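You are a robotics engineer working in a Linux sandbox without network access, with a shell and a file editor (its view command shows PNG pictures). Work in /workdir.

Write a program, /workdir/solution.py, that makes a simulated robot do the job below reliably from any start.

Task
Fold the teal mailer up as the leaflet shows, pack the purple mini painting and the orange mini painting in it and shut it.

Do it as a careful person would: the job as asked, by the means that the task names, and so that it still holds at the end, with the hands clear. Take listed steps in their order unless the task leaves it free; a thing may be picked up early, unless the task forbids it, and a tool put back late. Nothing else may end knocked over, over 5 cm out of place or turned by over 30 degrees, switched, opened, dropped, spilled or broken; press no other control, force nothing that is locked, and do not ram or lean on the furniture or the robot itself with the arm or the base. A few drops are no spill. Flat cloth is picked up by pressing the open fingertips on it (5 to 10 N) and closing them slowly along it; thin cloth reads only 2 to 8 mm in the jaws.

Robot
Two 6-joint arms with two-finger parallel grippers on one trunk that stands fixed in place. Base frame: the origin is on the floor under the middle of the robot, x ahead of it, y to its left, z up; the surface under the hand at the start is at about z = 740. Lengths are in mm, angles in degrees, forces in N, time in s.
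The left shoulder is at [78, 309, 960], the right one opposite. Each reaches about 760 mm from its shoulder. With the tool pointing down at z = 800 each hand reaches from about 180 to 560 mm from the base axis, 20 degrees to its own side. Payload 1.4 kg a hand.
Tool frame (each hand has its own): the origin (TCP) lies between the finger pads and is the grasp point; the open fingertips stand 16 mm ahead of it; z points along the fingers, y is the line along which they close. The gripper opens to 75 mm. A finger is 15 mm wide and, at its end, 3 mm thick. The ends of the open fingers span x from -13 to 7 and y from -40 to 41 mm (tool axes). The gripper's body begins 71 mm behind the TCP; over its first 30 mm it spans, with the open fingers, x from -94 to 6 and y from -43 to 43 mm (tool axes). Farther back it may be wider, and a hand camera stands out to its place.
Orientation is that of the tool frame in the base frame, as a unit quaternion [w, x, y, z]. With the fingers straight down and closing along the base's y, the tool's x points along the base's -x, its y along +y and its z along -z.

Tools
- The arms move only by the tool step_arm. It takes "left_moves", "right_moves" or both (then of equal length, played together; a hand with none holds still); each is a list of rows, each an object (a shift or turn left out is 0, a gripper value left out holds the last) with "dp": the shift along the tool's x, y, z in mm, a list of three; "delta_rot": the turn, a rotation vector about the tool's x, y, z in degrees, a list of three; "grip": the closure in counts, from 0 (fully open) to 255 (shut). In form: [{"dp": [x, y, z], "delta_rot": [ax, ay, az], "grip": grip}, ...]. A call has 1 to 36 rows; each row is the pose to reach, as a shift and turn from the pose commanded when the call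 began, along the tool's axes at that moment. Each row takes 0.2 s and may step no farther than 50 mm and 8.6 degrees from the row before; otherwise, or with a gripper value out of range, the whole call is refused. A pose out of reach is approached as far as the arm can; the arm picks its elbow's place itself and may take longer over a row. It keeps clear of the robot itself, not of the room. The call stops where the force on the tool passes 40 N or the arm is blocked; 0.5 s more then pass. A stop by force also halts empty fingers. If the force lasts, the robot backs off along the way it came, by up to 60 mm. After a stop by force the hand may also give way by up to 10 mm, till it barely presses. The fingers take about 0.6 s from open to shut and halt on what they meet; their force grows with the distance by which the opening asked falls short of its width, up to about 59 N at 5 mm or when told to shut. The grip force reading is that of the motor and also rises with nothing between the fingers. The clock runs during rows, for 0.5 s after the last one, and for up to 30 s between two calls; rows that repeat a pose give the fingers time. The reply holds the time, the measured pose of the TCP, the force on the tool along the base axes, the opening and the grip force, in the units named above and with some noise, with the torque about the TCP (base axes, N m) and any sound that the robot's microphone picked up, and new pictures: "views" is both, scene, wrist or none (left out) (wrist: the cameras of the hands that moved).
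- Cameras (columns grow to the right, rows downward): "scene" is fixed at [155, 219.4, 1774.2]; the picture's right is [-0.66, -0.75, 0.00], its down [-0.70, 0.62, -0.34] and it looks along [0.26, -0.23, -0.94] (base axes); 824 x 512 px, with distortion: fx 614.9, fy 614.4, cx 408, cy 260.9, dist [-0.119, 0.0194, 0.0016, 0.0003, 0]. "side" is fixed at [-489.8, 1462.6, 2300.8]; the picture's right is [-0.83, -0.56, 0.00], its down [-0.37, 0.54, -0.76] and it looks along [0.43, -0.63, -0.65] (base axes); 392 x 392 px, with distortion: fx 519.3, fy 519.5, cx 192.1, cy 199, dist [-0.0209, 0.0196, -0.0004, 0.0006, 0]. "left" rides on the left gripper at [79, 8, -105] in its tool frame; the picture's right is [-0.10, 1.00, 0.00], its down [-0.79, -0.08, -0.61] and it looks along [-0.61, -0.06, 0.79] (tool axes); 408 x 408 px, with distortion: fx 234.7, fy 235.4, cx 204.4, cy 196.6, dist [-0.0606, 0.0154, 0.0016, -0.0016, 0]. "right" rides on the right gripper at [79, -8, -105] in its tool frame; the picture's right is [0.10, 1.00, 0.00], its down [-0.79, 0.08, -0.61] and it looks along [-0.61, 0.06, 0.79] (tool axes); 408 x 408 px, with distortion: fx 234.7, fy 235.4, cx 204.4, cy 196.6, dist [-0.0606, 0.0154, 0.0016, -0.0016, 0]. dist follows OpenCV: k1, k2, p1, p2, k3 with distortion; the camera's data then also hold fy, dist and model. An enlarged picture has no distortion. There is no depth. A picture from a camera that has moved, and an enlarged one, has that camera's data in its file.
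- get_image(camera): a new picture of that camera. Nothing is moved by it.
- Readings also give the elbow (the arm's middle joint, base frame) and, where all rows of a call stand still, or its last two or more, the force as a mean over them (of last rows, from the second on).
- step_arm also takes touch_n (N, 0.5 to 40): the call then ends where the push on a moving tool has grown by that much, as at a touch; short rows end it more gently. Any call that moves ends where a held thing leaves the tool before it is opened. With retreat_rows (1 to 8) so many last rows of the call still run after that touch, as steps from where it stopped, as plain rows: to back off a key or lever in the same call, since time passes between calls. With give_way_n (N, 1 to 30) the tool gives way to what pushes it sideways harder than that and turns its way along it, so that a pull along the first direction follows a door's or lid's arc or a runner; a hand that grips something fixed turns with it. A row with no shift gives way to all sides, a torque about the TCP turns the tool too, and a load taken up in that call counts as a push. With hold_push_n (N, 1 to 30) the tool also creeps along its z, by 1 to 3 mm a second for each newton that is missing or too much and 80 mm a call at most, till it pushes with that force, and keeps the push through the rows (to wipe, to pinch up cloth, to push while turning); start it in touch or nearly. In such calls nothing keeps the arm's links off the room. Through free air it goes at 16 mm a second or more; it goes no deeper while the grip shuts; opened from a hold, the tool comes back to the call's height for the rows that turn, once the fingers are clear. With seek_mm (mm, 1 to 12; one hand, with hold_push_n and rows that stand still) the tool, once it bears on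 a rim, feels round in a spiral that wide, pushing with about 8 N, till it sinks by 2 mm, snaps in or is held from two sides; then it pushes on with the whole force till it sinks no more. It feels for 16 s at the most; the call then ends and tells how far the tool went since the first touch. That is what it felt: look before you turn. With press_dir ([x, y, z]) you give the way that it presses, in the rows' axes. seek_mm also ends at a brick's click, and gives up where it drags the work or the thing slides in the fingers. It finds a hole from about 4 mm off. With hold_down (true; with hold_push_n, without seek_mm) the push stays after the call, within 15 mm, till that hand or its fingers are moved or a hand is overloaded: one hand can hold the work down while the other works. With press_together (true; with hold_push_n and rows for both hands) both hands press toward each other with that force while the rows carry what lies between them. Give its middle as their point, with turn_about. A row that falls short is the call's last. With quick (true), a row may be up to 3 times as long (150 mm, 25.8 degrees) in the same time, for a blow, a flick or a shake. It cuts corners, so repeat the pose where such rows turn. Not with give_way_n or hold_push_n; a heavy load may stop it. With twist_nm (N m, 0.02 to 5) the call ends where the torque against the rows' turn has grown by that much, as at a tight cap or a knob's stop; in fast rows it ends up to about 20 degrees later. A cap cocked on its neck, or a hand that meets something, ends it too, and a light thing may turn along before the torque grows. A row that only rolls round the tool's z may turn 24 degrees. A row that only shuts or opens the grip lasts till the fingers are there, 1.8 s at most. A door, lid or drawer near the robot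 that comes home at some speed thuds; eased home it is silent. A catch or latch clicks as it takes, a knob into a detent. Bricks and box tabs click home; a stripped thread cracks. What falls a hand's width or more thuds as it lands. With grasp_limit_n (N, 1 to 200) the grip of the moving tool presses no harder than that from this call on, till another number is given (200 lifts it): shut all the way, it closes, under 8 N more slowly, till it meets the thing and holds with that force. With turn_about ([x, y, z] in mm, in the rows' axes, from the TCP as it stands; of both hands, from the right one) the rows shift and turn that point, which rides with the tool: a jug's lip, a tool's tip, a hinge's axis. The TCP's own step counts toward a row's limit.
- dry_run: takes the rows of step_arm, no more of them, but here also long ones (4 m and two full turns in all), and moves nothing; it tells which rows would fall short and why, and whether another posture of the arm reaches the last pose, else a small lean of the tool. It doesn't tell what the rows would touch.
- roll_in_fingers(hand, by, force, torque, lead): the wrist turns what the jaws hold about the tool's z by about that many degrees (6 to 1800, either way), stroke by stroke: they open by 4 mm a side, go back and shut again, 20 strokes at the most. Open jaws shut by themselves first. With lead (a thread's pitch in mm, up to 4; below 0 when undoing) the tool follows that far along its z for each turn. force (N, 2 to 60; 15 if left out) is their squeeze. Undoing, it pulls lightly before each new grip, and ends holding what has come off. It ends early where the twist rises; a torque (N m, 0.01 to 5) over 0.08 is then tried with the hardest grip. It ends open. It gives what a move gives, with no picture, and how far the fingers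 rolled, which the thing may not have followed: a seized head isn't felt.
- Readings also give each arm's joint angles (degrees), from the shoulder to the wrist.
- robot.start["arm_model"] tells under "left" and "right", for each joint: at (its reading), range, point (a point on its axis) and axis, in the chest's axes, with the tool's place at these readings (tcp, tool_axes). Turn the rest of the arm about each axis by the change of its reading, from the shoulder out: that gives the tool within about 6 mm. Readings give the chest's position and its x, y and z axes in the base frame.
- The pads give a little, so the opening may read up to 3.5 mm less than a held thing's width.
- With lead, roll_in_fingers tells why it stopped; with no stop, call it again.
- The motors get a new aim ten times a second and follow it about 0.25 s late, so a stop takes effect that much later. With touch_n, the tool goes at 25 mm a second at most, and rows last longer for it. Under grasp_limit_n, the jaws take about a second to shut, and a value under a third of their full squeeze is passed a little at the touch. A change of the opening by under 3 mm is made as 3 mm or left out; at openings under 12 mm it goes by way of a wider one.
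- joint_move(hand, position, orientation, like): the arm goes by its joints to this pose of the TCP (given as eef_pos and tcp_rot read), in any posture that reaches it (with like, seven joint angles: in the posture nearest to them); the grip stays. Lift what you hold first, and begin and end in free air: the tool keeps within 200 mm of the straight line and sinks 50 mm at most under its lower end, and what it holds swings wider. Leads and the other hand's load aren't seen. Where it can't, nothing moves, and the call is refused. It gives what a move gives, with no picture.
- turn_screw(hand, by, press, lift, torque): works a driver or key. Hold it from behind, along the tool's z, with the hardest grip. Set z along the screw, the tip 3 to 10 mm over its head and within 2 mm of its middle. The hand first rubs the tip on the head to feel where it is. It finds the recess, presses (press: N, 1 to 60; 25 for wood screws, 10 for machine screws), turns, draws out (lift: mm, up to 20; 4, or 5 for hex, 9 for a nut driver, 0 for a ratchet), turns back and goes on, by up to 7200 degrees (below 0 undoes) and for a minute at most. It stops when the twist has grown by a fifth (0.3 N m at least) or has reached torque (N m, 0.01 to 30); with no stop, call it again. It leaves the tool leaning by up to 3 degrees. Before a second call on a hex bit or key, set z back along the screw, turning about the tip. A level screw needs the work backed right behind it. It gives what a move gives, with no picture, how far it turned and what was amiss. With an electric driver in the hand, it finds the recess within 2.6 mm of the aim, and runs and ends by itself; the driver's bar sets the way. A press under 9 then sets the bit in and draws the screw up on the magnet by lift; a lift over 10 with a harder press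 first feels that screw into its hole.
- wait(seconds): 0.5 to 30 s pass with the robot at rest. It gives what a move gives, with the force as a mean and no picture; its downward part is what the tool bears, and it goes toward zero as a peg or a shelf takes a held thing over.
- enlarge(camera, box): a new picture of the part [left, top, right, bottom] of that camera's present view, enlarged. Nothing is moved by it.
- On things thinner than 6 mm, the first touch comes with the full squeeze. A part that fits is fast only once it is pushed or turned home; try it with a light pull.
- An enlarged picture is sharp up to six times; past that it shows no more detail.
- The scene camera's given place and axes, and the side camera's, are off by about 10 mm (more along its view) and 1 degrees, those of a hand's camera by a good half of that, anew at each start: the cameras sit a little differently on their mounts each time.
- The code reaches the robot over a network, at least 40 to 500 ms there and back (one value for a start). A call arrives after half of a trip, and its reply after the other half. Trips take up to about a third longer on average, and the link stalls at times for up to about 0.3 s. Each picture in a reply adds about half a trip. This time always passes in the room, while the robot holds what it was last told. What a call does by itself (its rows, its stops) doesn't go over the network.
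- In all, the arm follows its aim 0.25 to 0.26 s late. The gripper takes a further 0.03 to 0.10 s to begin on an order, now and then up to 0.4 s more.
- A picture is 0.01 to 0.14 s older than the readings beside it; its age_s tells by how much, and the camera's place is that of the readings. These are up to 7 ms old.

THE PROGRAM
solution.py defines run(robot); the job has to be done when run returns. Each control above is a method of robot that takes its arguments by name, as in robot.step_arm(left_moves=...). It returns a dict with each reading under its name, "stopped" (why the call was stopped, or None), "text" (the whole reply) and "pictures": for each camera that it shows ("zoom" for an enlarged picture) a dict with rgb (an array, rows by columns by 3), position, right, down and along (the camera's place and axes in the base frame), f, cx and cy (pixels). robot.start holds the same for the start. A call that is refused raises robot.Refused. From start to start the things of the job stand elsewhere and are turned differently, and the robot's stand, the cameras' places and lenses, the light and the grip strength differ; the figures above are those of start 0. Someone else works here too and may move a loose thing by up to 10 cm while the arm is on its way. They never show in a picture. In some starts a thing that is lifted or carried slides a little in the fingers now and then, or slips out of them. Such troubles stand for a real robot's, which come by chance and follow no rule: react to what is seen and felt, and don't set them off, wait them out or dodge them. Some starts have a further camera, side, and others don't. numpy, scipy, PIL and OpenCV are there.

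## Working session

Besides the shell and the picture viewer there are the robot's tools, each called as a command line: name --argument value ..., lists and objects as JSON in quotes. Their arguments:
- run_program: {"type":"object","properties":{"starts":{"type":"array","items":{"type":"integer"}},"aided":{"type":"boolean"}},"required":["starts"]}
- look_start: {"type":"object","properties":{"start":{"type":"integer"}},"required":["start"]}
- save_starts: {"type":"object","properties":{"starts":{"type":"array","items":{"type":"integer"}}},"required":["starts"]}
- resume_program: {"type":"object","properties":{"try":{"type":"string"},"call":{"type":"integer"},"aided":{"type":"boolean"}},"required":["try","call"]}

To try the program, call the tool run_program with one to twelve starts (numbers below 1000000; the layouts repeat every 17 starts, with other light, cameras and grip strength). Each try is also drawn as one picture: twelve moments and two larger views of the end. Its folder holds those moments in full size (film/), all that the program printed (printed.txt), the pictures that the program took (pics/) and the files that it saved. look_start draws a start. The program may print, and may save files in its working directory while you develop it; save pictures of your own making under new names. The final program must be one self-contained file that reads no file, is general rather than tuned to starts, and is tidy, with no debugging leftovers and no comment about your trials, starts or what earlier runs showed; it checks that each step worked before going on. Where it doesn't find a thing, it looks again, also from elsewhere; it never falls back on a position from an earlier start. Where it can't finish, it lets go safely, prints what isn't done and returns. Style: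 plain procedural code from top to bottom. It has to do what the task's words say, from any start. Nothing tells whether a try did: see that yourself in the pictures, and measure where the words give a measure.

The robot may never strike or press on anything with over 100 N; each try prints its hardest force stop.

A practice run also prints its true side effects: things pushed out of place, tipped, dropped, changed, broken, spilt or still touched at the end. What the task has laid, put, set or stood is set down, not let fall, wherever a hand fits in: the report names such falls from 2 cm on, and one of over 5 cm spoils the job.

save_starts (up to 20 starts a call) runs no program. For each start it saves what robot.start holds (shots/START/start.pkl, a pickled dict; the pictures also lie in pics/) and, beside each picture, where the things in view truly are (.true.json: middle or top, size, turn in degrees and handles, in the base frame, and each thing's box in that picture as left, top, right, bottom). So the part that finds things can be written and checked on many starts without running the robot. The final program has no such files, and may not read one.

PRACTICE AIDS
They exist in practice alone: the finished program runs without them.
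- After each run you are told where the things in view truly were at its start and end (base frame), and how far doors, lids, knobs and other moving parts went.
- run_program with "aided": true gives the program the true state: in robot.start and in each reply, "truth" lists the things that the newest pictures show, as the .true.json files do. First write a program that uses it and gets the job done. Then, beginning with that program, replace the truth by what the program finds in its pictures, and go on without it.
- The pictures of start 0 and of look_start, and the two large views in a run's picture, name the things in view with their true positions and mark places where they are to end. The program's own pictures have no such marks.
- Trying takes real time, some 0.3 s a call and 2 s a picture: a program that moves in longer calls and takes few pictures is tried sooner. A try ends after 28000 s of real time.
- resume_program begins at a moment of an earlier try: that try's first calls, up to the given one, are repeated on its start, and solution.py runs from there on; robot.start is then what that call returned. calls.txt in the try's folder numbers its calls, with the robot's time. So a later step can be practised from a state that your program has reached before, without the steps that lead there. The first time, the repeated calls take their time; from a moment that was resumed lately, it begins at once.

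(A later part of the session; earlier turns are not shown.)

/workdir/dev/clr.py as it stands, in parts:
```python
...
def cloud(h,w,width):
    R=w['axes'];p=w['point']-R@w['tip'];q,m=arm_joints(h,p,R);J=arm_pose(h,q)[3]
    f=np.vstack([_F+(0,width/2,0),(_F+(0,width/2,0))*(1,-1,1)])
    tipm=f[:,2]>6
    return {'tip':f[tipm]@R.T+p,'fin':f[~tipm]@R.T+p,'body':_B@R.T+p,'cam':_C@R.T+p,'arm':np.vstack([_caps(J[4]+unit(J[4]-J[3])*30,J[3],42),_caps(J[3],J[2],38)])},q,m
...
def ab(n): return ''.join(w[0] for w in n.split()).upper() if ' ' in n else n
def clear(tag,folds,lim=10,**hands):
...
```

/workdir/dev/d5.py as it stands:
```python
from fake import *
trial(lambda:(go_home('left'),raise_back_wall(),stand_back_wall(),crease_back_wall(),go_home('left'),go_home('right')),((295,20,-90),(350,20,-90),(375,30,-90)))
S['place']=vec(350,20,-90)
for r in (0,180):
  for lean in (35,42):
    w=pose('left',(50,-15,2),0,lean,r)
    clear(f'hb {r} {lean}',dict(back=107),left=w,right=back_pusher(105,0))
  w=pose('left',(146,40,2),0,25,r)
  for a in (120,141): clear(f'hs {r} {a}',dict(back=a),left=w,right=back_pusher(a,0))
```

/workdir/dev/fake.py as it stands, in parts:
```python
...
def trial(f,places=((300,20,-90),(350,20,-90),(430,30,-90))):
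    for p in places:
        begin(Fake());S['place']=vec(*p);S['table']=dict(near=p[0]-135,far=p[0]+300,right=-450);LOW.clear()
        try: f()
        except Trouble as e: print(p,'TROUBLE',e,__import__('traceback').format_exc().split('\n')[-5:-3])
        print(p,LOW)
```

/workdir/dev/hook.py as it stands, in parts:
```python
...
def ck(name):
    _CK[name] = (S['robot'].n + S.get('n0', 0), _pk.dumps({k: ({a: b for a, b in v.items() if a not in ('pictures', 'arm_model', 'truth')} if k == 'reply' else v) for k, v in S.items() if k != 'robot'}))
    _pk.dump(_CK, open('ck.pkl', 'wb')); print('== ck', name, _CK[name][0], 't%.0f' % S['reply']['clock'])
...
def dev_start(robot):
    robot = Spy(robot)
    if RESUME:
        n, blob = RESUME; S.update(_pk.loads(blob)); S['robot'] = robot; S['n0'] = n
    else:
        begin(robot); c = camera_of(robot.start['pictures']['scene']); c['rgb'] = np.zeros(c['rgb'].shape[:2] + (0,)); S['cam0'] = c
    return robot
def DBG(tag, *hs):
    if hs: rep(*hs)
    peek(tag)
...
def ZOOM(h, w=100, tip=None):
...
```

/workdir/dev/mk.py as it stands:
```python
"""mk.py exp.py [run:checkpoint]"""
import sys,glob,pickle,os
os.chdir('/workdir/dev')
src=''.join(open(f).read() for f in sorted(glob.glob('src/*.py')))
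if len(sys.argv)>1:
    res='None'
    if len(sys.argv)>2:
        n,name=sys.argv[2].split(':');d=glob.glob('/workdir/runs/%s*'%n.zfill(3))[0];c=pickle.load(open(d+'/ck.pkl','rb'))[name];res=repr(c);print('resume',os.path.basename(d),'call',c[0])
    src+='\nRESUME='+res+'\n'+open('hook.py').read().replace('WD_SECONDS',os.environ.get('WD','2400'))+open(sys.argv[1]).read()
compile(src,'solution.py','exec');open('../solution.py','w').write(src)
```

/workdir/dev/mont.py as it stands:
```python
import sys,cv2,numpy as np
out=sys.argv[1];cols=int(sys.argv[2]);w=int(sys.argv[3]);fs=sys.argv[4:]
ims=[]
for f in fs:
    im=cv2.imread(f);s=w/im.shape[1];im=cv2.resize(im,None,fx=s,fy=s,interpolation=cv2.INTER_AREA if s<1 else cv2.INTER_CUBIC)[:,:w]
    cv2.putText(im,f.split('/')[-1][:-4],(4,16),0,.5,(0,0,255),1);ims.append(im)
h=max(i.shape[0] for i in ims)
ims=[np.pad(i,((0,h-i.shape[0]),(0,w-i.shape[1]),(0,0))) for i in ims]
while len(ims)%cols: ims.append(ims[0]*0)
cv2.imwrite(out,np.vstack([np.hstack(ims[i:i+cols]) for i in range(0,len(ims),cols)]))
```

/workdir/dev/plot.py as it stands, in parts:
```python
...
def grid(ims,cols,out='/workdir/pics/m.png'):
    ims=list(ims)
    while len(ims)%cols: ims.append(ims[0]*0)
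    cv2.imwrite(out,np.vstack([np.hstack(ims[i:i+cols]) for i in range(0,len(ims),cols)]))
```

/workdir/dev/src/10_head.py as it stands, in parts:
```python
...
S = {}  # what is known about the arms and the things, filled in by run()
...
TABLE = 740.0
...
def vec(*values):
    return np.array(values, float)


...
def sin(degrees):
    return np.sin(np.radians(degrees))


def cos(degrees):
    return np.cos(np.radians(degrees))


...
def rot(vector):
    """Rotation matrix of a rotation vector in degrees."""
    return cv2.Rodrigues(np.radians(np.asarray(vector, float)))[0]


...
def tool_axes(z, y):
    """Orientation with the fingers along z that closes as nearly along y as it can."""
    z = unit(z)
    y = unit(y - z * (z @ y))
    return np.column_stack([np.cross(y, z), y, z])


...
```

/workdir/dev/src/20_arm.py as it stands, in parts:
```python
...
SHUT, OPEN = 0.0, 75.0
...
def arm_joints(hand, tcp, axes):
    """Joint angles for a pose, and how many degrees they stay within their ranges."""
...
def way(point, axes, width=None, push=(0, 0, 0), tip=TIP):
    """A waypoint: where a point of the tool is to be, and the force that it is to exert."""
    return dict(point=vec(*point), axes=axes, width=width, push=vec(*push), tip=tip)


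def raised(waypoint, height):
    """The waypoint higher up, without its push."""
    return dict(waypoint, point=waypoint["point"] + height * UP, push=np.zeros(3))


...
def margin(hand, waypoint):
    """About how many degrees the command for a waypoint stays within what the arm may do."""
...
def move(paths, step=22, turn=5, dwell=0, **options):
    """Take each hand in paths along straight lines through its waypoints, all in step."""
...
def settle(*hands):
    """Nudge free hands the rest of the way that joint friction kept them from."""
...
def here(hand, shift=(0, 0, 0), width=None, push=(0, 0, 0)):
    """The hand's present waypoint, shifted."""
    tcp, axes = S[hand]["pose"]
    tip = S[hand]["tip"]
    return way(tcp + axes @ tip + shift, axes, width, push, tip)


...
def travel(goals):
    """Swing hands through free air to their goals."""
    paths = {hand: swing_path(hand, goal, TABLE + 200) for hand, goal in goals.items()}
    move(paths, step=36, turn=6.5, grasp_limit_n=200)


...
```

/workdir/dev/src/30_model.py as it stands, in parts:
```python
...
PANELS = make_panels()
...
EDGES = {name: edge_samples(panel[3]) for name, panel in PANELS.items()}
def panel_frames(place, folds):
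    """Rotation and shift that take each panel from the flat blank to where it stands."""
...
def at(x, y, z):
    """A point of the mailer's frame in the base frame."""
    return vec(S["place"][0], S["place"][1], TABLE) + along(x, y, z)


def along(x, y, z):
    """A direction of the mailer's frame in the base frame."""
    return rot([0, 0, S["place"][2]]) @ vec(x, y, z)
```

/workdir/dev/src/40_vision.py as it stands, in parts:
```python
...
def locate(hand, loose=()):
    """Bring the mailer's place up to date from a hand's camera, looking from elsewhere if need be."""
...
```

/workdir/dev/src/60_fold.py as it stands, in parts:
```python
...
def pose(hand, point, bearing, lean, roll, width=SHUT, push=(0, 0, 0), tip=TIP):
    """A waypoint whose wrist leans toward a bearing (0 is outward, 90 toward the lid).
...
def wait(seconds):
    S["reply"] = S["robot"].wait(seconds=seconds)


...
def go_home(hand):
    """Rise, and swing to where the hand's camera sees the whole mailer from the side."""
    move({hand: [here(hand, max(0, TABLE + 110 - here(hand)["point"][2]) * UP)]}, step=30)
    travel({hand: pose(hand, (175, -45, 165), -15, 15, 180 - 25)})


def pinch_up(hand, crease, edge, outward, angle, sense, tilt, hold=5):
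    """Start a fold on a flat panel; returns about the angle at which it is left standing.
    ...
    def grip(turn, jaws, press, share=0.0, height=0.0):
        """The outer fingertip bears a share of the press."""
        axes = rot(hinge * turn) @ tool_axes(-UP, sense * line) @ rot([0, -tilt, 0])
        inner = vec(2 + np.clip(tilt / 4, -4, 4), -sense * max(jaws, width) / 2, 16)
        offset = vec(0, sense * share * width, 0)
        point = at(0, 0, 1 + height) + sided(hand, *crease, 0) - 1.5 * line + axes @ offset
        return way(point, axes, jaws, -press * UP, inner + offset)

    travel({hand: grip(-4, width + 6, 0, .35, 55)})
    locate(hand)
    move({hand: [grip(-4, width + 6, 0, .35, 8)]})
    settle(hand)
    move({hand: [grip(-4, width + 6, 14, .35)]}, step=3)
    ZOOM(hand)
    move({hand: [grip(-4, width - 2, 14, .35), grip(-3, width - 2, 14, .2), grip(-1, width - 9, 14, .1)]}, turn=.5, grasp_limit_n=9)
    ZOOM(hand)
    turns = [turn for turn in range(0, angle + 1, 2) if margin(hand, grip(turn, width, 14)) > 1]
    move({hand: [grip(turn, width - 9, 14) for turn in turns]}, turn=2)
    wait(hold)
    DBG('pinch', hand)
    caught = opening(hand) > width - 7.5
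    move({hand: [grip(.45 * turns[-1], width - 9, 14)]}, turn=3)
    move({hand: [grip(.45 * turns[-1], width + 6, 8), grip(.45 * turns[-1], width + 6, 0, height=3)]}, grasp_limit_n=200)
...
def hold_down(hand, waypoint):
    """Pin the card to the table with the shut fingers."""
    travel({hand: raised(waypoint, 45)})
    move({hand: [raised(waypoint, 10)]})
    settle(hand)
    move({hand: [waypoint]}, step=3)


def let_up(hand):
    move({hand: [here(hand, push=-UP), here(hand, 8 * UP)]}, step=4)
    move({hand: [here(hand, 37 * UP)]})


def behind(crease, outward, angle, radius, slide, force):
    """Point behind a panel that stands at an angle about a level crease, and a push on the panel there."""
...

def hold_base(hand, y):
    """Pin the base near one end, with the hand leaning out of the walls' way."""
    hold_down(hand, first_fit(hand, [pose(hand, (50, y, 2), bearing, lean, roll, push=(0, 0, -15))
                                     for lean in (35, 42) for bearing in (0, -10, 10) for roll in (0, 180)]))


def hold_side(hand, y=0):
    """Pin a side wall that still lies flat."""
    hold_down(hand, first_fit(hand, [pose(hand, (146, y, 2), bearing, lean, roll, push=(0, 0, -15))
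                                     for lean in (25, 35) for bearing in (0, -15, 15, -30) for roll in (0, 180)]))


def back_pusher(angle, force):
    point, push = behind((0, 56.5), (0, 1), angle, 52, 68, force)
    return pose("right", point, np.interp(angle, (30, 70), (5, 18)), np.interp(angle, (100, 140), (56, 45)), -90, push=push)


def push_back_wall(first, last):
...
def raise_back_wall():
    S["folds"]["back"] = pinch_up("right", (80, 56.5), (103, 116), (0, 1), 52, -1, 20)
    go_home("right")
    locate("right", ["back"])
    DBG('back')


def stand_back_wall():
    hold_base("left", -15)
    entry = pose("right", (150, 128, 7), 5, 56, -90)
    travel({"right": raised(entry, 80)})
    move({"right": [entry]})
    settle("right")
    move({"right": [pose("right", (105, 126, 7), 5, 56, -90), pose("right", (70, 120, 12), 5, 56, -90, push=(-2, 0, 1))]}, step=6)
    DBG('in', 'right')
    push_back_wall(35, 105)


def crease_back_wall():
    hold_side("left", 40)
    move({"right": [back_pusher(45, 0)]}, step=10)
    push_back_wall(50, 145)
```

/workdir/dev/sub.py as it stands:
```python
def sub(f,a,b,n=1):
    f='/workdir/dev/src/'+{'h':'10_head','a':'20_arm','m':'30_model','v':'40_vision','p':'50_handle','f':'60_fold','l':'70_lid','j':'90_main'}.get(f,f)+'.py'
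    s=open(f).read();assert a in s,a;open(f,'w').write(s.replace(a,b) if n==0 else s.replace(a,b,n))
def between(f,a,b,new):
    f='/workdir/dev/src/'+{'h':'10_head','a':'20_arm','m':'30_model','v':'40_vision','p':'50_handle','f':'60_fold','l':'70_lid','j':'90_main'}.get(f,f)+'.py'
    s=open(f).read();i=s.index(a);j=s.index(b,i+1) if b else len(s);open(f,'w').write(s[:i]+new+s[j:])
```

```bash
cd /workdir/dev; cat > opt.py <<'E'
from clr import *
import clr,itertools
from functools import lru_cache
def _pts(n):
    c=vec(*PANELS[n][3]);g=np.stack(np.meshgrid(np.arange(c[:,0].min(),c[:,0].max(),3),np.arange(c[:,1].min(),c[:,1].max(),3)),-1).reshape(-1,2)
    g=g[[cv2.pointPolygonTest(np.float32(c),tuple(map(float,p)),False)>=0 for p in g]]
    return np.vstack([np.c_[g,np.full(len(g),1.5)],EDGES[n][0]])
PT={n:_pts(n) for n in PANELS}
def scene(folds,skip=(),extra=None):
    fr=panel_frames(vec(0,0,0),folds);P=[];N=[]
    for n in fr:
        p=PT[n]@fr[n][0].T+fr[n][1]-(0,0,TABLE)
        if n in skip or p[:,2].max()<4: continue
        P.append(p);N+=[n]*len(p)
    if extra is not None: P.append(extra);N+=['other']*len(extra)
    if not P: P=[vec([0,0,-500])];N=['none']
    return cKDTree(np.vstack(P)),N
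def tolocal(P): return (P-at(0,0,0))@rot([0,0,S['place'][2]])
def gap(h,w,sc,tipfree=14):
    """min clearance (mm) and its name"""
    c,q,m=cloud(h,w,w['width'] or 0);best=(99,'')
    R=w['axes'];p=w['point']-R@w['tip']
    for part,P in c.items():
        if part=='tip': continue
        k=1
        if part=='fin':
            z=((P-p)@R)[:,2];P=P[z<16-tipfree][::3];k=2
        else: P=P[::2]
        L=tolocal(P);best=min(best,((L[:,2].min()-3)*k,part+'/table'))
        for t,N in sc:
            d,i=t.query(L,distance_upper_bound=40)
            j=d.argmin()
            if d[j]<40: best=min(best,((d[j]-1.5)*k,part+'/'+ab(N[i[j]])))
    return best
def handcloud(h,w): return tolocal(np.vstack(list(cloud(h,w,w['width'] or 0)[0].values())))
def search(h,make,grid,sc,xs=(295,375),top=6,cap=25,tipfree=14):
    """make(**params) -> list of (way, scenes or None)"""
    out=[]
    for vals in itertools.product(*grid.values()):
        kw=dict(zip(grid,vals));m=99
        for x in xs:
            S['place']=vec(x,20,-90);ws=make(**kw);m=min([m]+[margin(h,w) for w,_ in ws])
            if m<2: break
        if m<2: continue
        g=(99,'')
        for w,s in ws:
            g=min(g,gap(h,w,s or sc,tipfree))
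            if g[0]<1: break
        out.append((round(min(g[0],cap,2.5*m),1),round(m),round(g[0]),g[1],kw))
    out.sort(key=lambda o:(-o[0],-o[1]))
    for o in out[:top]: print(o)
    if not out: print('none')
E
cat > o1.py <<'E'
from opt import *
sc=[scene(dict(back=a,lid=l)) for a,l in((95,0),(108,5))]
for y in (-15,-25):
  search('left',lambda x,b,lean,roll:[(pose('left',(x,y,2),b,lean,roll,push=(0,0,-15)),None)],dict(x=(40,60),b=(-45,-30,-15,0),lean=(25,32,40,48),roll=range(-180,180,30)),sc,top=5)
sc=[scene(dict(back=a,lid=l)) for a,l in((90,0),(110,0),(125,0),(141,5))]
search('left',lambda x,y,b,lean,roll:[(pose('left',(x,y,2),b,lean,roll,push=(0,0,-15)),None)],dict(x=(146,165),y=(20,40),b=(-20,0),lean=(25,35,45),roll=range(-180,180,30)),sc,top=5)
E
time python3 o1.py
```

```text
(np.float64(6.9), 5, 7, 'body/lid', {'x': 60, 'b': -30, 'lean': 32, 'roll': 150})
(np.float64(6.8), 3, 7, 'body/LW', {'x': 60, 'b': -15, 'lean': 32, 'roll': 150})
(np.float64(5.7), 5, 6, 'arm/flap', {'x': 40, 'b': -30, 'lean': 32, 'roll': 150})
(np.float64(3.6), 3, 4, 'body/LW', {'x': 60, 'b': 0, 'lean': 48, 'roll': 150})
(np.float64(2.7), 5, 3, 'body/LW', {'x': 60, 'b': -15, 'lean': 25, 'roll': 150})
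(np.float64(8.3), 10, 8, 'body/LW', {'x': 60, 'b': -15, 'lean': 25, 'roll': -30})
(np.float64(6.6), 5, 7, 'arm/flap', {'x': 60, 'b': -30, 'lean': 25, 'roll': 150})
(np.float64(5.6), 2, 15, 'fin/table', {'x': 40, 'b': -30, 'lean': 32, 'roll': 150})
(np.float64(3.2), 10, 3, 'arm/LW', {'x': 40, 'b': -15, 'lean': 25, 'roll': -30})
(np.float64(2.7), 6, 3, 'arm/flap', {'x': 40, 'b': -30, 'lean': 25, 'roll': 150})
(np.float64(24.9), 22, 25, 'fin/table', {'x': 165, 'y': 40, 'b': 0, 'lean': 25, 'roll': -90})
(np.float64(24.9), 15, 25, 'fin/table', {'x': 165, 'y': 20, 'b': 0, 'lean': 25, 'roll': -90})
(np.float64(24.9), 14, 25, 'fin/table', {'x': 165, 'y': 40, 'b': -20, 'lean': 25, 'roll': -90})
(np.float64(21.3), 22, 21, 'fin/table', {'x': 165, 'y': 40, 'b': 0, 'lean': 35, 'roll': -90})
(np.float64(21.3), 21, 21, 'fin/table', {'x': 146, 'y': 40, 'b': 0, 'lean': 35, 'roll': -90})
real	0m9.610s
user	0m9.639s
sys	0m0.127s
```

```bash
cd /workdir/dev; sed -i 's/out.append((round(min(g\[0\],cap,2.5\*m),1)/out.append((float(round(min(g[0],cap,2.5*m),1))/' opt.py; cat > o1.py <<'E'
from opt import *
for A in (90,105):
  sc=[scene(dict(back=a,lid=l)) for a,l in((70,0),(A-10,0),(A,3))]
  search('left',lambda x,y,b,lean,roll:[(pose('left',(x,y,2),b,lean,roll,push=(0,0,-14)),None)],dict(x=(55,72),y=(-15,0,15),b=(-20,0,15),lean=(25,35,45),roll=range(-180,180,30)),sc,top=6)
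E
time python3 o1.py
```

```text
(20.7, 18, 21, 'arm/LW', {'x': 72, 'y': -15, 'b': 0, 'lean': 25, 'roll': -180})
(19.7, 11, 20, 'fin/table', {'x': 55, 'y': 0, 'b': -20, 'lean': 25, 'roll': 150})
(19.7, 11, 20, 'fin/table', {'x': 72, 'y': 0, 'b': -20, 'lean': 25, 'roll': 150})
(18.9, 18, 19, 'arm/LW', {'x': 55, 'y': -15, 'b': 0, 'lean': 25, 'roll': -180})
(16.9, 7, 20, 'fin/table', {'x': 55, 'y': -15, 'b': -20, 'lean': 25, 'roll': 150})
(16.4, 7, 20, 'fin/table', {'x': 72, 'y': -15, 'b': -20, 'lean': 25, 'roll': 150})
(12.4, 5, 13, 'fin/table', {'x': 55, 'y': 0, 'b': -20, 'lean': 45, 'roll': 150})
(12.3, 5, 13, 'fin/table', {'x': 72, 'y': 0, 'b': -20, 'lean': 45, 'roll': 150})
(11.4, 7, 11, 'arm/flap', {'x': 72, 'y': -15, 'b': -20, 'lean': 25, 'roll': 150})
(8.8, 11, 9, 'fin/table', {'x': 72, 'y': -15, 'b': -20, 'lean': 25, 'roll': -30})
(8.8, 7, 9, 'fin/table', {'x': 55, 'y': -15, 'b': -20, 'lean': 25, 'roll': -30})
(8.4, 3, 8, 'fin/table', {'x': 72, 'y': -15, 'b': 0, 'lean': 45, 'roll': 150})
real	0m27.140s
user	0m26.941s
sys	0m0.356s
```

```bash
cd /workdir/dev; cat > /tmp/p.py <<'E'
import sys;sys.path.insert(0,'/workdir/dev')
from sub import *
between('f','def hold_base','def back_pusher','''def hold_side(hand, y=0):
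    """Pin a side wall that still lies flat."""
    hold_down(hand, pose(hand, (146, y, 2), 0, 30, -90, push=(0, 0, -15)))


''')
sub('f','''    hold_base("left", -15)''','''    hold_down("left", pose("left", (60, -5, 2), -20, 25, 150, push=(0, 0, -14)))''')
sub('f','push_back_wall(35, 105)','push_back_wall(35, 90)')
sub('f','back_pusher(45, 0)]}, step=10)\n    push_back_wall(50, 145)','back_pusher(38, 0)]}, step=10)\n    push_back_wall(45, 145)')
sub('f','    wait(8)\n','    wait(8 if last > 100 else 3)\n')
E
python3 /tmp/p.py
cat > x2.py <<'E'
def run(robot):
    dev_start(robot)
    go_home('left')
    raise_back_wall(); ck('backpinch')
    if S['folds']['back']>10:
        stand_back_wall(); ck('back1'); crease_back_wall(); go_home('left'); go_home('right'); ck('back')
E
python3 d5.py | head -3; python3 mk.py x2.py 29:placed
```

```text
(295, 20, -90) {}
(350, 20, -90) {}
(375, 30, -90) {}
resume 029_start11 call 137
```

resume_program --try "029_start11" --call 137 --aided true

```text
start 11: the program ran to its end; ended at 244 s after 23 calls; force stops 0; side effects: none; picture: runs/034_start11/film.png
truly, at the start (base frame, mm): teal mailer middle [405.0, 61.0, 741.0], turned -70.0 degrees; purple mini painting middle [314.0, -186.0, 749.0], turned -115.0 degrees; teal mailer inside top [409.0, 62.0, 743.0], turned -70.0 degrees; orange mini painting middle [477.0, -279.0, 749.0], turned 2.0 degrees; teal mailer left front ear middle [285.0, 134.0, 741.0], turned to -0.0 degrees (shut 90.0, open 0.0); teal mailer front wall middle [323.0, 30.0, 741.0], turned to 0.0 degrees (shut 90.0, open 0.0); teal mailer left outer wall middle [363.0, 173.0, 741.0], turned to -0.0 degrees (shut 90.0, open 0.0); teal mailer left wall top middle [351.0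, 206.0, 741.0], turned to 0.0 degrees (shut 90.0, open 0.0); teal mailer right front ear middle [362.0, -72.0, 741.0], turned to -0.0 degrees (shut 90.0, open 0.0); teal mailer left inner wall middle [339.0, 238.0, 741.0], turned to 0.0 degrees (shut 90.0, open 0.0); teal mailer right inner wall middle [471.0, -117.0, 741.0], turned to 0.0 degrees (shut 90.0, open 0.0); teal mailer left back ear middle [448.0, 194.0, 741.0], turned to 0.0 degrees (shut 90.0, open 0.0); teal mailer right wall top middle [459.0, -84.0, 741.0], turned to 0.0 degrees (shut 90.0, open 0.0); teal mailer back wall middle [488.0, 91.0, 741.0], turned to -0.0 degrees (shut 90.0, open 0.0); teal mailer right outer wall middle [447.0, -52.0, 741.0], turned to -0.0 degrees (shut 90.0, open 0.0); teal mailer right back ear middle [524.0, -12.0, 741.0], turned to 0.0 degrees (shut 90.0, open 0.0)
truly, at the end (base frame, mm): teal mailer middle [347.0, 22.0, 742.0], turned -92.0 degrees; purple mini painting middle [278.0, -337.0, 749.0], turned 179.0 degrees; teal mailer inside top [351.0, 22.0, 743.0], turned -92.0 degrees; orange mini painting middle [498.0, -341.0, 749.0], turned -1.0 degrees; teal mailer right inner wall middle [339.0, -166.0, 742.0], turned to -0.0 degrees (shut 90.0, open 0.0); teal mailer right wall top middle [340.0, -132.0, 742.0], turned to -0.0 degrees (shut 90.0, open 0.0); teal mailer left inner wall middle [354.0, 211.0, 742.0], turned to -0.0 degrees (shut 90.0, open 0.0); teal mailer left wall top middle [353.0, 177.0, 742.0], turned to 0.0 degrees (shut 90.0, open 0.0); teal mailer right outer wall middle [342.0, -97.0, 742.0], turned to 0.1 degrees (shut 90.0, open 0.0); teal mailer right front ear middle [256.0, -84.0, 742.0], turned to 0.0 degrees (shut 90.0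, open 0.0); teal mailer left outer wall middle [351.0, 142.0, 742.0], turned to 0.0 degrees (shut 90.0, open 0.0); teal mailer left front ear middle [265.0, 136.0, 742.0], turned to 0.0 degrees (shut 90.0, open 0.0); teal mailer right back ear middle [429.0, -91.0, 742.0], turned to 0.3 degrees (shut 90.0, open 0.0); teal mailer left back ear middle [438.0, 129.0, 742.0], turned to -0.0 degrees (shut 90.0, open 0.0); teal mailer front wall middle [259.0, 26.0, 742.0], turned to 0.0 degrees (shut 90.0, open 0.0); teal mailer back wall middle [435.0, 19.0, 742.0], turned to 0.1 degrees (shut 90.0, open 0.0)
truly, parts that move: teal mailer left front ear turns from 90 (shut) to 0 (open) degrees: -0 at the start, -0 to -0 on the way, 0 at the end; teal mailer front wall turns from 90 (shut) to 0 (open) degrees: 0 at the start, 0 to 0 on the way, 0 at the end; teal mailer left outer wall turns from 90 (shut) to 0 (open) degrees: -0 at the start, -0 to -0 on the way, 0 at the end; teal mailer left wall top turns from 90 (shut) to 0 (open) degrees: 0 at the start, 0 to 0 on the way, 0 at the end; teal mailer right front ear turns from 90 (shut) to 0 (open) degrees: -0 at the start, -0 to -0 on the way, 0 at the end; teal mailer left inner wall turns from 90 (shut) to 0 (open) degrees: 0 at the start, 0 to 0 on the way, -0 at the end; teal mailer right inner wall turns from 90 (shut) to 0 (open) degrees: 0 at the start, 0 to 0 on the way, -0 at the end; teal mailer left back ear turns from 90 (shut) to 0 (open) degrees: 0 at the start, 0 to 0 on the way, -0 at the end
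   t213 r [92.2 73.6  5. ] e[ 4.7 -2.3  5.4] o69.7/0.1
   t215 r [88.  63.9  4.3] e[6.2 2.9 3.4] o62.6/6.9
   t231 r [86.3 56.2  0.6] e[ 6.8  1.1 -0.4] o53.7/0.0
  T231 pinch box [347.0, 22.0, 742.0] -92.0 0 RLW=1
  T243 back box [347.0, 22.0, 742.0] -92.0 0 RLW=1
== ck backpinch 160 t243
```

```bash
cd /workdir/dev; python3 mont.py /tmp/m.png 2 600 ../runs/034_start11/z0[1-2].png
```

```text
(no output)
```

View /tmp/m.png

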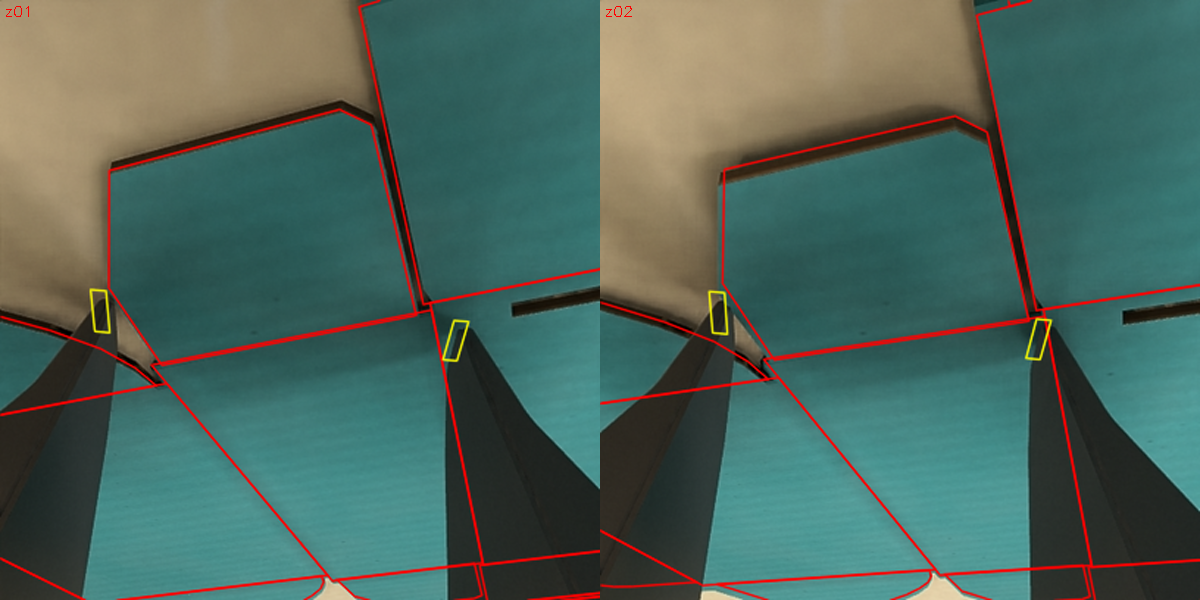

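```bash
cd /workdir/dev; cat > /tmp/p.py <<'E'
import sys;sys.path.insert(0,'/workdir/dev')
from sub import *
sub('f','''    move({hand: [grip(-4, width + 6, 14, .35)]}, step=3)
    ZOOM(hand)
''','''    move({hand: [grip(-4, width + 6, 0, .35, 2), grip(-4, width + 6, 14, .35, 2)]}, step=3)
''')
sub('f','at(0, 0, 1 + height)','at(0, 0, 3 + height)')
sub('f','grip(-4, width + 6, 0, .35, 2), grip(-4, width + 6, 14, .35, 2)','grip(-4, width + 6, 0, .35), grip(-4, width + 6, 14, .35)')
sub('f','''    move({hand: [raised(waypoint, 10)]})
    settle(hand)
    move({hand: [waypoint]}, step=3)''','''    move({hand: [raised(waypoint, 8)]})
    settle(hand)
    move({hand: [raised(waypoint, 0), waypoint]}, step=3)''')
sub('f','(146, y, 2)','(146, y, 3)')
between('f','def back_pusher',None,'''def spatula(hand, point, bearing, lean, roll, push=(0, 0, 0), width=OPEN):
    """A waypoint for the tip of the lower finger of an open hand."""
    waypoint = pose(hand, point, bearing, lean, roll, width, push)
    return dict(waypoint, tip=vec(2, -np.sign(waypoint["axes"][2, 1]) * (width / 2 + 1.5), 16))


def back_lifter(angle, force=0.0, x=76):
    point, push = behind((0, 56.5), (0, 1), angle, 46, x, force)
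    point[2] = max(point[2], 5)
    return spatula("right", point, np.interp(angle, (40, 90), (0, 12)), 66, 90 - .55 * angle, push - (.4 * force, 0, 0))


def stand_back_wall():
    """Lift the back wall by a finger slid under its right ear."""
    S["folds"]["right back ear"] = pinch_up("right", (85, 82), (137.6, 82), (1, 0), 40, -1, 0, hold=3)
    go_home("right")
    locate("right", ["right back ear"])
    DBG('ear')
    hold_down("left", pose("left", (60, 0, 3), -20, 25, 150, push=(0, 0, -15)))
    entry = spatula("right", (150, 93, 5), 0, 66, 90)
    travel({"right": raised(entry, 70)})
    move({"right": [entry]})
    settle("right")
    ZOOM('right')
    move({"right": [spatula("right", (120, 95, 5), 0, 66, 90), back_lifter(0, 0, 93)]}, step=5)
    ZOOM('right')
    move({"right": [back_lifter(12, 2, 88), back_lifter(22, 3, 80)]}, step=4)
    DBG('in', 'right')
    move({"right": [back_lifter(angle, 3.5) for angle in range(30, 91, 5)]}, step=5)
    wait(3)
    DBG('held', 'right', 'left')
    move({"right": [back_lifter(angle) for angle in range(80, 34, -5)]}, step=8)
    move({"right": [here("right", along(90, 0, 10))]})
    let_up("left")
    S["folds"]["back"] = 45
    DBG('rest')


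def back_pusher(angle, force=0.0, x=68):
    point, push = behind((0, 56.5), (0, 1), angle, 52, x, force)
    return pose("right", point, np.interp(angle, (30, 70), (5, 18)), np.interp(angle, (100, 140), (56, 45)), -90, push=push)


def crease_back_wall():
    """Bend the back wall far over, so that it springs back to upright."""
    hold_side("left", 40)
    go_home("right")
    locate("right", ["back", "right back ear"])
    first = int(S["folds"]["back"]) - 12
    travel({"right": raised(back_pusher(first, x=170), 60)})
    move({"right": [back_pusher(first, x=170), back_pusher(first, x=90), back_pusher(first + 10)]}, step=10)
    DBG('in', 'right')
    move({"right": [back_pusher(angle, np.interp(angle, (50, 90, 140), (1, 3, 4.5))) for angle in range(first + 15, 146, 5)]}, step=6)
    wait(8)
    DBG('held', 'right', 'left')
    move({"right": [back_pusher(angle) for angle in range(135, 69, -5)]}, step=8)
    move({"right": [here("right", along(100, 0, 20))]})
    let_up("left")
    S["folds"]["back"] = 84
    DBG('rest')


''')
E
python3 /tmp/p.py
cat > d5.py <<'E'
from fake import *
trial(lambda:(go_home('left'),stand_back_wall(),crease_back_wall(),go_home('left'),go_home('right')),((295,20,-90),(350,20,-90),(375,30,-90)))
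S['place']=vec(350,20,-90)
for a in (0,20,40,60,90): clear(f'{a}',{'back':a,'right back ear':30},right=back_lifter(a,0,76 if a else 93),left=pose("left", (60, 0, 3), -20, 25, 150))
for a in (35,45,60): clear(f'p{a}',{'back':max(45,a),'right back ear':12},right=back_pusher(a))
E
python3 d5.py
cat > x2.py <<'E'
def run(robot):
    dev_start(robot)
    go_home('left')
    stand_back_wall(); ck('back1'); crease_back_wall(); go_home('left'); go_home('right'); ck('back')
E
python3 mk.py x2.py 29:placed
```

```text
(295, 20, -90) TROUBLE the right arm can't reach a waypoint ['  File "<string>", line 1000, in stand_back_wall', '  File "<string>", line 299, in travel']
(295, 20, -90) {('right', 'pinch_up:935', 'stand_back_wall:994'): (0, array([ 42.,  78., -45.,  78., -24.,  50.]))}
(350, 20, -90) TROUBLE the right arm can't reach a waypoint ['  File "<string>", line 1000, in stand_back_wall', '  File "<string>", line 299, in travel']
(350, 20, -90) {('right', 'pinch_up:935', 'stand_back_wall:994'): (1, array([ 35.,  84., -59.,  80., -20.,  40.]))}
(375, 30, -90) TROUBLE the right arm can't reach a waypoint ['  File "<string>", line 995, in stand_back_wall', '  File "<string>", line 904, in go_home']
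(375, 30, -90) {('right', 'pinch_up:935', 'stand_back_wall:994'): (2, array([ 32.,  84., -60.,  77., -15.,  34.]))}
0 r m-34 [  12.   45.   31.  -12.   63. -152.] fin/RBE 0 | l m45 | hands 99
20 r m-40 [  15.   45.   34.  -19.   62. -158.] fin/table 3 fin/back 0 fin/RBE 0 fin/RO 1 fin/RT 0 fin/RI 3 | l m45 | hands 79
40 r m-51 [  15.   43.   37.  -19.   62. -169.] fin/table 3 fin/back 0 fin/RBE 0 fin/RO 3 fin/RT 0 fin/RI 0 | l m45 | hands 67
60 r m-49 [ 13.  42.  34.  -4.  65. 167.] fin/table 1 fin/back 0 fin/RBE 0 fin/RI 0 | l m45 | hands 56
90 r m-10 [ 11.  46.  27.  19.  66. 128.] fin/table -6 fin/back 2 fin/RBE 0 fin/RI 0 body/table 7 body/RI 4 | l m45 | hands 61
p35 r m33 fin/back 0 fin/RBE 0 fin/RW 0 body/RW 0
p45 r m32 fin/back 0 fin/lid 0 fin/RBE 0 fin/RW 0 body/RW 0
p60 r m32 fin/back 0 fin/lid 0 fin/RBE 0 fin/RW 0 body/RW 0
resume 029_start11 call 137
```

```bash
cd /workdir/dev; cat > o1.py <<'E'
from opt import *
def lifter(a,r,x,b,lean,rho):
    p,push=behind((0,56.5),(0,1),a,r,x,4);p[2]=max(p[2],5)
    return spatula('right',p,b,lean,-90-rho,push)
for a,r,x in ((0,38,92),(15,38,84),(30,40,80),(50,45,76),(70,48,76),(95,48,76)):
    print(a);sc=[scene({'back':a},skip=['right back ear'])]
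    search('right',lambda b,lean,rho:[(lifter(a,r,x,b,lean,rho),None)],dict(b=(-20,-10,0,10),lean=(60,66,72),rho=(-10,0,15,30,45)),sc,top=3,tipfree=22)
def edge(a,al,be,x=70,r=50):
    p,push=behind((0,56.5),(0,1),a,r,x,4);n=along(0,sin(a),-cos(a));u=along(0,cos(a),sin(a))
    back=(along(1,0,0)*cos(al)+u*sin(al))*cos(be)+n*sin(be)
    return way(at(*p),tool_axes(-back,np.cross(-back,-n)),0,along(*push),vec(5,0,16))
for a in (40,55,75,100,120,141):
    print('e',a);sc=[scene({'back':a})]
    search('right',lambda al,be:[(edge(a,al,be),None)],dict(al=(0,10,20,30,40,50),be=(0,5,12,20,30,45)),sc,top=3,tipfree=22)
E
time python3 o1.py
```

```text
0
(17.9, 34, 18, 'fin/table', {'b': -20, 'lean': 60, 'rho': 0})
(17.9, 31, 18, 'fin/table', {'b': -10, 'lean': 60, 'rho': 0})
(17.9, 26, 18, 'fin/table', {'b': 0, 'lean': 60, 'rho': 0})
15
(20.9, 33, 21, 'fin/table', {'b': -20, 'lean': 60, 'rho': 0})
(20.1, 30, 20, 'fin/table', {'b': -20, 'lean': 60, 'rho': 15})
(18.5, 30, 19, 'cam/table', {'b': -20, 'lean': 60, 'rho': 45})
30
(25.0, 35, 26, 'fin/back', {'b': -20, 'lean': 60, 'rho': -10})
(25.0, 30, 26, 'fin/back', {'b': -20, 'lean': 66, 'rho': 0})
(25.0, 20, 26, 'body/RW', {'b': -10, 'lean': 72, 'rho': 0})
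50
(19.2, 22, 19, 'fin/back', {'b': -20, 'lean': 72, 'rho': 15})
(18.2, 15, 18, 'fin/RW', {'b': 0, 'lean': 72, 'rho': 15})
(17.1, 21, 17, 'body/RW', {'b': -10, 'lean': 72, 'rho': 15})
70
(18.0, 16, 18, 'body/RW', {'b': 0, 'lean': 72, 'rho': 30})
(16.3, 21, 16, 'fin/RW', {'b': -10, 'lean': 72, 'rho': 30})
(14.1, 14, 14, 'body/RW', {'b': 10, 'lean': 72, 'rho': 30})
95
(22.3, 16, 22, 'body/RW', {'b': 10, 'lean': 72, 'rho': -10})
(19.6, 22, 20, 'body/RW', {'b': 10, 'lean': 66, 'rho': -10})
(16.6, 27, 17, 'fin/back', {'b': 10, 'lean': 60, 'rho': -10})
e 40
none
e 55
(-20.1, 4, -20, 'fin/table', {'al': 30, 'be': 0})
(-39.0, 12, -39, 'fin/table', {'al': 20, 'be': 0})
(-59.9, 3, -60, 'fin/table', {'al': 10, 'be': 0})
e 75
(7.2, 24, 7, 'fin/RBE', {'al': 30, 'be': 5})
(7.0, 23, 7, 'fin/RBE', {'al': 40, 'be': 5})
(6.9, 14, 7, 'fin/RW', {'al': 50, 'be': 5})
e 100
(18.4, 21, 18, 'fin/RBE', {'al': 20, 'be': 20})
(18.3, 31, 18, 'fin/RW', {'al': 40, 'be': 20})
(18.3, 30, 18, 'fin/RBE', {'al': 30, 'be': 20})
e 120
(25.0, 31, 26, 'fin/RBE', {'al': 30, 'be': 30})
(25.0, 30, 26, 'fin/RBE', {'al': 20, 'be': 30})
(25.0, 28, 26, 'fin/RBE', {'al': 40, 'be': 30})
e 141
(25.0, 35, 35, 'fin/back', {'al': 20, 'be': 45})
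(25.0, 30, 35, 'fin/back', {'al': 10, 'be': 45})
(25.0, 28, 35, 'fin/RBE', {'al': 30, 'be': 45})
real	0m9.042s
user	0m9.146s
sys	0m0.064s
```

```bash
cd /workdir/dev; cat > o1.py <<'E'
from opt import *
def lifter(a,r,x,b,lean,rho):
    p,push=behind((0,56.5),(0,1),a,r,x,4);p[2]=max(p[2],5)
    return spatula('right',p,b,lean,-90-rho,push)
for a,r,x in ((0,38,92),(80,48,76),(90,48,76)):
    print(a);sc=[scene({'back':a},skip=['right back ear'])]
    search('right',lambda b,lean,rho:[(lifter(a,r,x,b,lean,rho),None)],dict(b=(-10,0,10),lean=(66,72),rho=(0,) if a==0 else (30,40,50,60)),sc,top=4,tipfree=22)
def edge(a,al,be,ro=0,x=70,r=50):
    p,push=behind((0,56.5),(0,1),a,r,x,4);n=along(0,sin(a),-cos(a));u=along(0,cos(a),sin(a))
    back=(along(1,0,0)*cos(al)+u*sin(al))*cos(be)+n*sin(be)
    return way(at(*p),tool_axes(-back,np.cross(-back,-n))@rot([0,0,ro]),0,along(*push),vec(5,0,16))
for a,w in ((35,45),(45,45),(60,60),(75,75)):
    print('e',a);sc=[scene({'back':w},skip=['right back ear'] if a<70 else [])]
    search('right',lambda al,be,ro:[(edge(a,al,be,ro),None)],dict(al=(10,20,30,40),be=(-25,-15,-8,0,8),ro=(-20,0,20)),sc,top=4,tipfree=22)
E
time python3 o1.py
```

```text
0
(13.3, 25, 13, 'fin/table', {'b': -10, 'lean': 66, 'rho': 0})
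(13.3, 20, 13, 'fin/table', {'b': 0, 'lean': 66, 'rho': 0})
(13.3, 18, 13, 'fin/table', {'b': 10, 'lean': 66, 'rho': 0})
(3.9, 20, 4, 'fin/table', {'b': -10, 'lean': 72, 'rho': 0})
80
(17.0, 17, 17, 'body/RW', {'b': 0, 'lean': 72, 'rho': 40})
(16.3, 17, 16, 'fin/RW', {'b': 0, 'lean': 72, 'rho': 50})
(15.9, 18, 16, 'fin/RW', {'b': -10, 'lean': 72, 'rho': 40})
(15.7, 14, 16, 'body/RW', {'b': 10, 'lean': 72, 'rho': 50})
90
(16.4, 15, 16, 'fin/RW', {'b': -10, 'lean': 72, 'rho': 50})
(16.1, 18, 16, 'fin/RW', {'b': 0, 'lean': 72, 'rho': 50})
(14.5, 18, 14, 'cam/table', {'b': 0, 'lean': 72, 'rho': 60})
(14.5, 15, 14, 'cam/table', {'b': 10, 'lean': 72, 'rho': 60})
e 35
(-2.2, 10, -2, 'fin/RW', {'al': 40, 'be': -25, 'ro': -20})
(-2.3, 32, -2, 'fin/RW', {'al': 30, 'be': -25, 'ro': -20})
(-3.1, 19, -3, 'fin/table', {'al': 40, 'be': -25, 'ro': 0})
(-11.3, 27, -11, 'body/table', {'al': 20, 'be': -25, 'ro': -20})
e 45
(-2.0, 34, -2, 'fin/RW', {'al': 30, 'be': -25, 'ro': 0})
(-2.1, 34, -2, 'fin/RW', {'al': 30, 'be': -25, 'ro': -20})
(-2.2, 40, -2, 'fin/RW', {'al': 40, 'be': -25, 'ro': 0})
(-2.2, 26, -2, 'fin/RW', {'al': 30, 'be': -15, 'ro': -20})
e 60
(6.0, 17, 6, 'fin/back', {'al': 10, 'be': -15, 'ro': -20})
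(5.2, 25, 5, 'fin/back', {'al': 10, 'be': -25, 'ro': -20})
(1.4, 31, 1, 'body/RW', {'al': 20, 'be': -25, 'ro': 0})
(0.7, 13, 1, 'body/RW', {'al': 20, 'be': 0, 'ro': -20})
e 75
(9.4, 21, 9, 'fin/RBE', {'al': 30, 'be': 8, 'ro': 0})
(9.3, 13, 9, 'fin/RW', {'al': 40, 'be': 8, 'ro': 0})
(6.4, 4, 6, 'fin/RBE', {'al': 10, 'be': 8, 'ro': -20})
(5.3, 16, 5, 'fin/RBE', {'al': 40, 'be': 8, 'ro': 20})
real	0m4.022s
user	0m4.139s
sys	0m0.048s
```

```bash
cd /workdir/dev; cat > o1.py <<'E'
from opt import *
def eg(a,al,e,x,r,w=3):
    R,t=panel_frames(S['place'],{'back':a,'right back ear':e})['right back ear']
    back=R@vec(cos(al),sin(al),0);cam=R@vec(-sin(al),cos(al),0)
    return way(R@vec(x,56.5+r,1.5)+t,tool_axes(-back,np.cross(-back,cam)),w,(0,0,-3))
A=(40,60,90,120,138)
for e in (0,15,-12):
  sc={a:[scene({'back':a,'right back ear':e},skip=['right back ear'])] for a in A}
  print('e',e)
  search('right',lambda al,x,r:[(eg(a,al,e,x,r),sc[a]) for a in A],dict(al=(40,50,58,66),x=(105,115,124),r=(25,35)),None,top=4,tipfree=22)
E
time python3 o1.py
```

```text
e 0
none
e 15
none
e -12
none
real	0m0.806s
user	0m0.858s
sys	0m0.068s
```

```bash
cd /workdir/dev; cat >> o1.py <<'E'
for x0 in (300,370):
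  S['place']=vec(x0,20,-90)
  for al in (45,60):
    for a in A:
        w=eg(a,al,0,115,35);q,m=arm_joints('right',w['point']-w['axes']@w['tip'],w['axes']);print(x0,al,a,q,round(margin('right',w)),gap('right',w,[scene({'back':a},skip=['right back ear'])],22))
E
python3 o1.py
```

```text
e 0
none
e 15
none
e -12
none
300 45 40 [  6.  70. -13.  79.  50.  96.] 11 (np.float64(-23.7212526504386), 'fin/table')
300 45 60 [ 7. 54. 10. 50. 48. 99.] 19 (np.float64(-5.9614691576784935), 'fin/table')
300 45 90 [  8.  37.  41.   4.  44. 102.] 16 (np.float64(19.782128444980913), 'body/table')
300 45 120 [ 11.  39.  64. -51.  39. 102.] 16 (np.float64(-5.9614691576784935), 'fin/table')
300 45 138 [ 12.  57.  70. -91.  35. 100.] -3 (np.float64(-21.9100549371326), 'fin/table')
300 60 40 [ 10.  73. -27.  90.  37.  98.] -2 (np.float64(0.08007919508577288), 'body/table')
300 60 60 [ 11.  52.   3.  59.  35. 102.] 16 (np.float64(18.83013575903527), 'body/RW')
300 60 90 [ 14.  29.  39.  14.  29. 106.] 12 (np.float64(18.83013575903527), 'body/RW')
300 60 120 [ 19.  27.  68. -42.  19. 108.] 11 (np.float64(18.830135759035247), 'body/RW')
300 60 138 [ 23.  49.  76. -89.  12. 106.] -1 (np.float64(2.4794757546085293), 'body/table')
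370 45 40 [  5.  90. -57. 103.  49.  95.] -15 (np.float64(-23.7212526504386), 'fin/table')
370 45 60 [  6.  65. -16.  65.  48.  97.] 20 (np.float64(-5.9614691576784935), 'fin/table')
370 45 90 [  7.  45.  21.  17.  45. 100.] 18 (np.float64(19.782128444980913), 'body/table')
370 45 120 [  8.  41.  47. -35.  40.  99.] 19 (np.float64(-5.9614691576784935), 'fin/table')
370 45 138 [  9.  51.  55. -70.  38.  98.] 20 (np.float64(-21.9100549371326), 'fin/table')
370 60 40 [  8.  96. -76. 116.  36.  97.] -28 (np.float64(0.08007919508577288), 'body/table')
370 60 60 [  9.  66. -27.  75.  34. 100.] 14 (np.float64(18.83013575903527), 'body/RW')
370 60 90 [ 11.  39.  20.  25.  29. 103.] 15 (np.float64(18.83013575903527), 'body/RW')
370 60 120 [ 15.  32.  51. -29.  22. 104.] 15 (np.float64(18.830135759035247), 'body/RW')
370 60 138 [ 17.  43.  62. -68.  17. 102.] 15 (np.float64(2.4794757546085293), 'body/table')
```

```bash
cd /workdir/dev; cat > o1.py <<'E'
from opt import *
def pu(a,b,lean,ro,x,r=52):
    p,push=behind((0,56.5),(0,1),a,r,x,4)
    return pose('right',p,b,lean,ro,0,push)
for a,w in ((35,45),(45,45),(60,60),(75,75),(100,100)):
    print('e',a);sc=[scene({'back':w},skip=['right back ear'] if a<70 else [])]
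    search('right',lambda b,lean,ro:[(pu(a,b,lean,ro,75),None)],dict(b=(0,10,20),lean=(60,68,76),ro=(-110,-90,-70)),sc,top=3,tipfree=22)
E
time python3 o1.py
```

```text
e 35
(1.3, 10, 1, 'body/table', {'b': 0, 'lean': 76, 'ro': -90})
(1.3, 8, 1, 'body/table', {'b': 10, 'lean': 76, 'ro': -90})
(0.7, 8, 1, 'body/RW', {'b': 10, 'lean': 76, 'ro': -110})
e 45
(6.3, 10, 6, 'fin/RW', {'b': 0, 'lean': 76, 'ro': -90})
(0.2, 9, 0, 'body/RW', {'b': 10, 'lean': 76, 'ro': -90})
(-1.2, 18, -1, 'fin/RW', {'b': 0, 'lean': 68, 'ro': -90})
e 60
(7.8, 10, 8, 'body/RW', {'b': 0, 'lean': 76, 'ro': -90})
(3.9, 11, 4, 'body/RW', {'b': 0, 'lean': 76, 'ro': -110})
(3.7, 9, 4, 'body/RW', {'b': 10, 'lean': 76, 'ro': -90})
e 75
(6.7, 3, 7, 'fin/RBE', {'b': 20, 'lean': 68, 'ro': -70})
(3.7, 13, 4, 'fin/RW', {'b': 20, 'lean': 60, 'ro': -70})
(1.9, 10, 2, 'fin/RBE', {'b': 10, 'lean': 76, 'ro': -90})
e 100
(15.8, 15, 16, 'fin/RBE', {'b': 20, 'lean': 68, 'ro': -90})
(14.6, 22, 15, 'fin/RW', {'b': 20, 'lean': 60, 'ro': -90})
(13.2, 16, 13, 'fin/RBE', {'b': 20, 'lean': 68, 'ro': -110})
real	0m2.117s
user	0m2.239s
sys	0m0.040s
```

```bash
cd /workdir/dev; cat > o1.py <<'E'
from opt import *
def lifter(a,r,x,b,lean,rho):
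    p,push=behind((0,56.5),(0,1),a,r,x,4);p[2]=max(p[2],5)
    return spatula('right',p,b,lean,-90-rho,push)
S['place']=vec(350,20,-90)
for A in (88,98):
  sc=[scene(dict(back=a,lid=l),extra=handcloud('right',lifter(a,48,76,0,72,.55*a))) for a,l in((30,0),(70,0),(A-10,0),(A,3))]
  search('left',lambda x,y,b,lean,roll:[(pose('left',(x,y,2),b,lean,roll,push=(0,0,-19)),None)],dict(x=(15,28),y=(-10,3),b=(-35,-20,0),lean=(20,30,40),roll=(-180,-30,0,120,150)),sc,top=5)
E
time python3 o1.py
```

```text
(18.0, 11, 18, 'body/other', {'x': 28, 'y': -10, 'b': -35, 'lean': 20, 'roll': 150})
(17.9, 18, 18, 'body/other', {'x': 28, 'y': -10, 'b': 0, 'lean': 20, 'roll': -180})
(17.2, 15, 17, 'fin/table', {'x': 15, 'y': -10, 'b': 0, 'lean': 30, 'roll': -180})
(17.2, 15, 17, 'fin/table', {'x': 28, 'y': -10, 'b': 0, 'lean': 30, 'roll': -180})
(16.2, 15, 16, 'body/other', {'x': 28, 'y': 3, 'b': -35, 'lean': 20, 'roll': 150})
(15.5, 8, 16, 'body/other', {'x': 28, 'y': -10, 'b': -20, 'lean': 20, 'roll': 150})
(14.4, 11, 14, 'body/lid', {'x': 28, 'y': -10, 'b': -35, 'lean': 20, 'roll': 150})
(13.5, 5, 16, 'fin/table', {'x': 15, 'y': -10, 'b': -35, 'lean': 30, 'roll': 150})
(12.7, 5, 16, 'fin/table', {'x': 28, 'y': -10, 'b': -35, 'lean': 30, 'roll': 150})
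(11.2, 7, 11, 'body/lid', {'x': 15, 'y': 3, 'b': -20, 'lean': 30, 'roll': 150})
real	0m19.794s
user	0m19.840s
sys	0m0.108s
```

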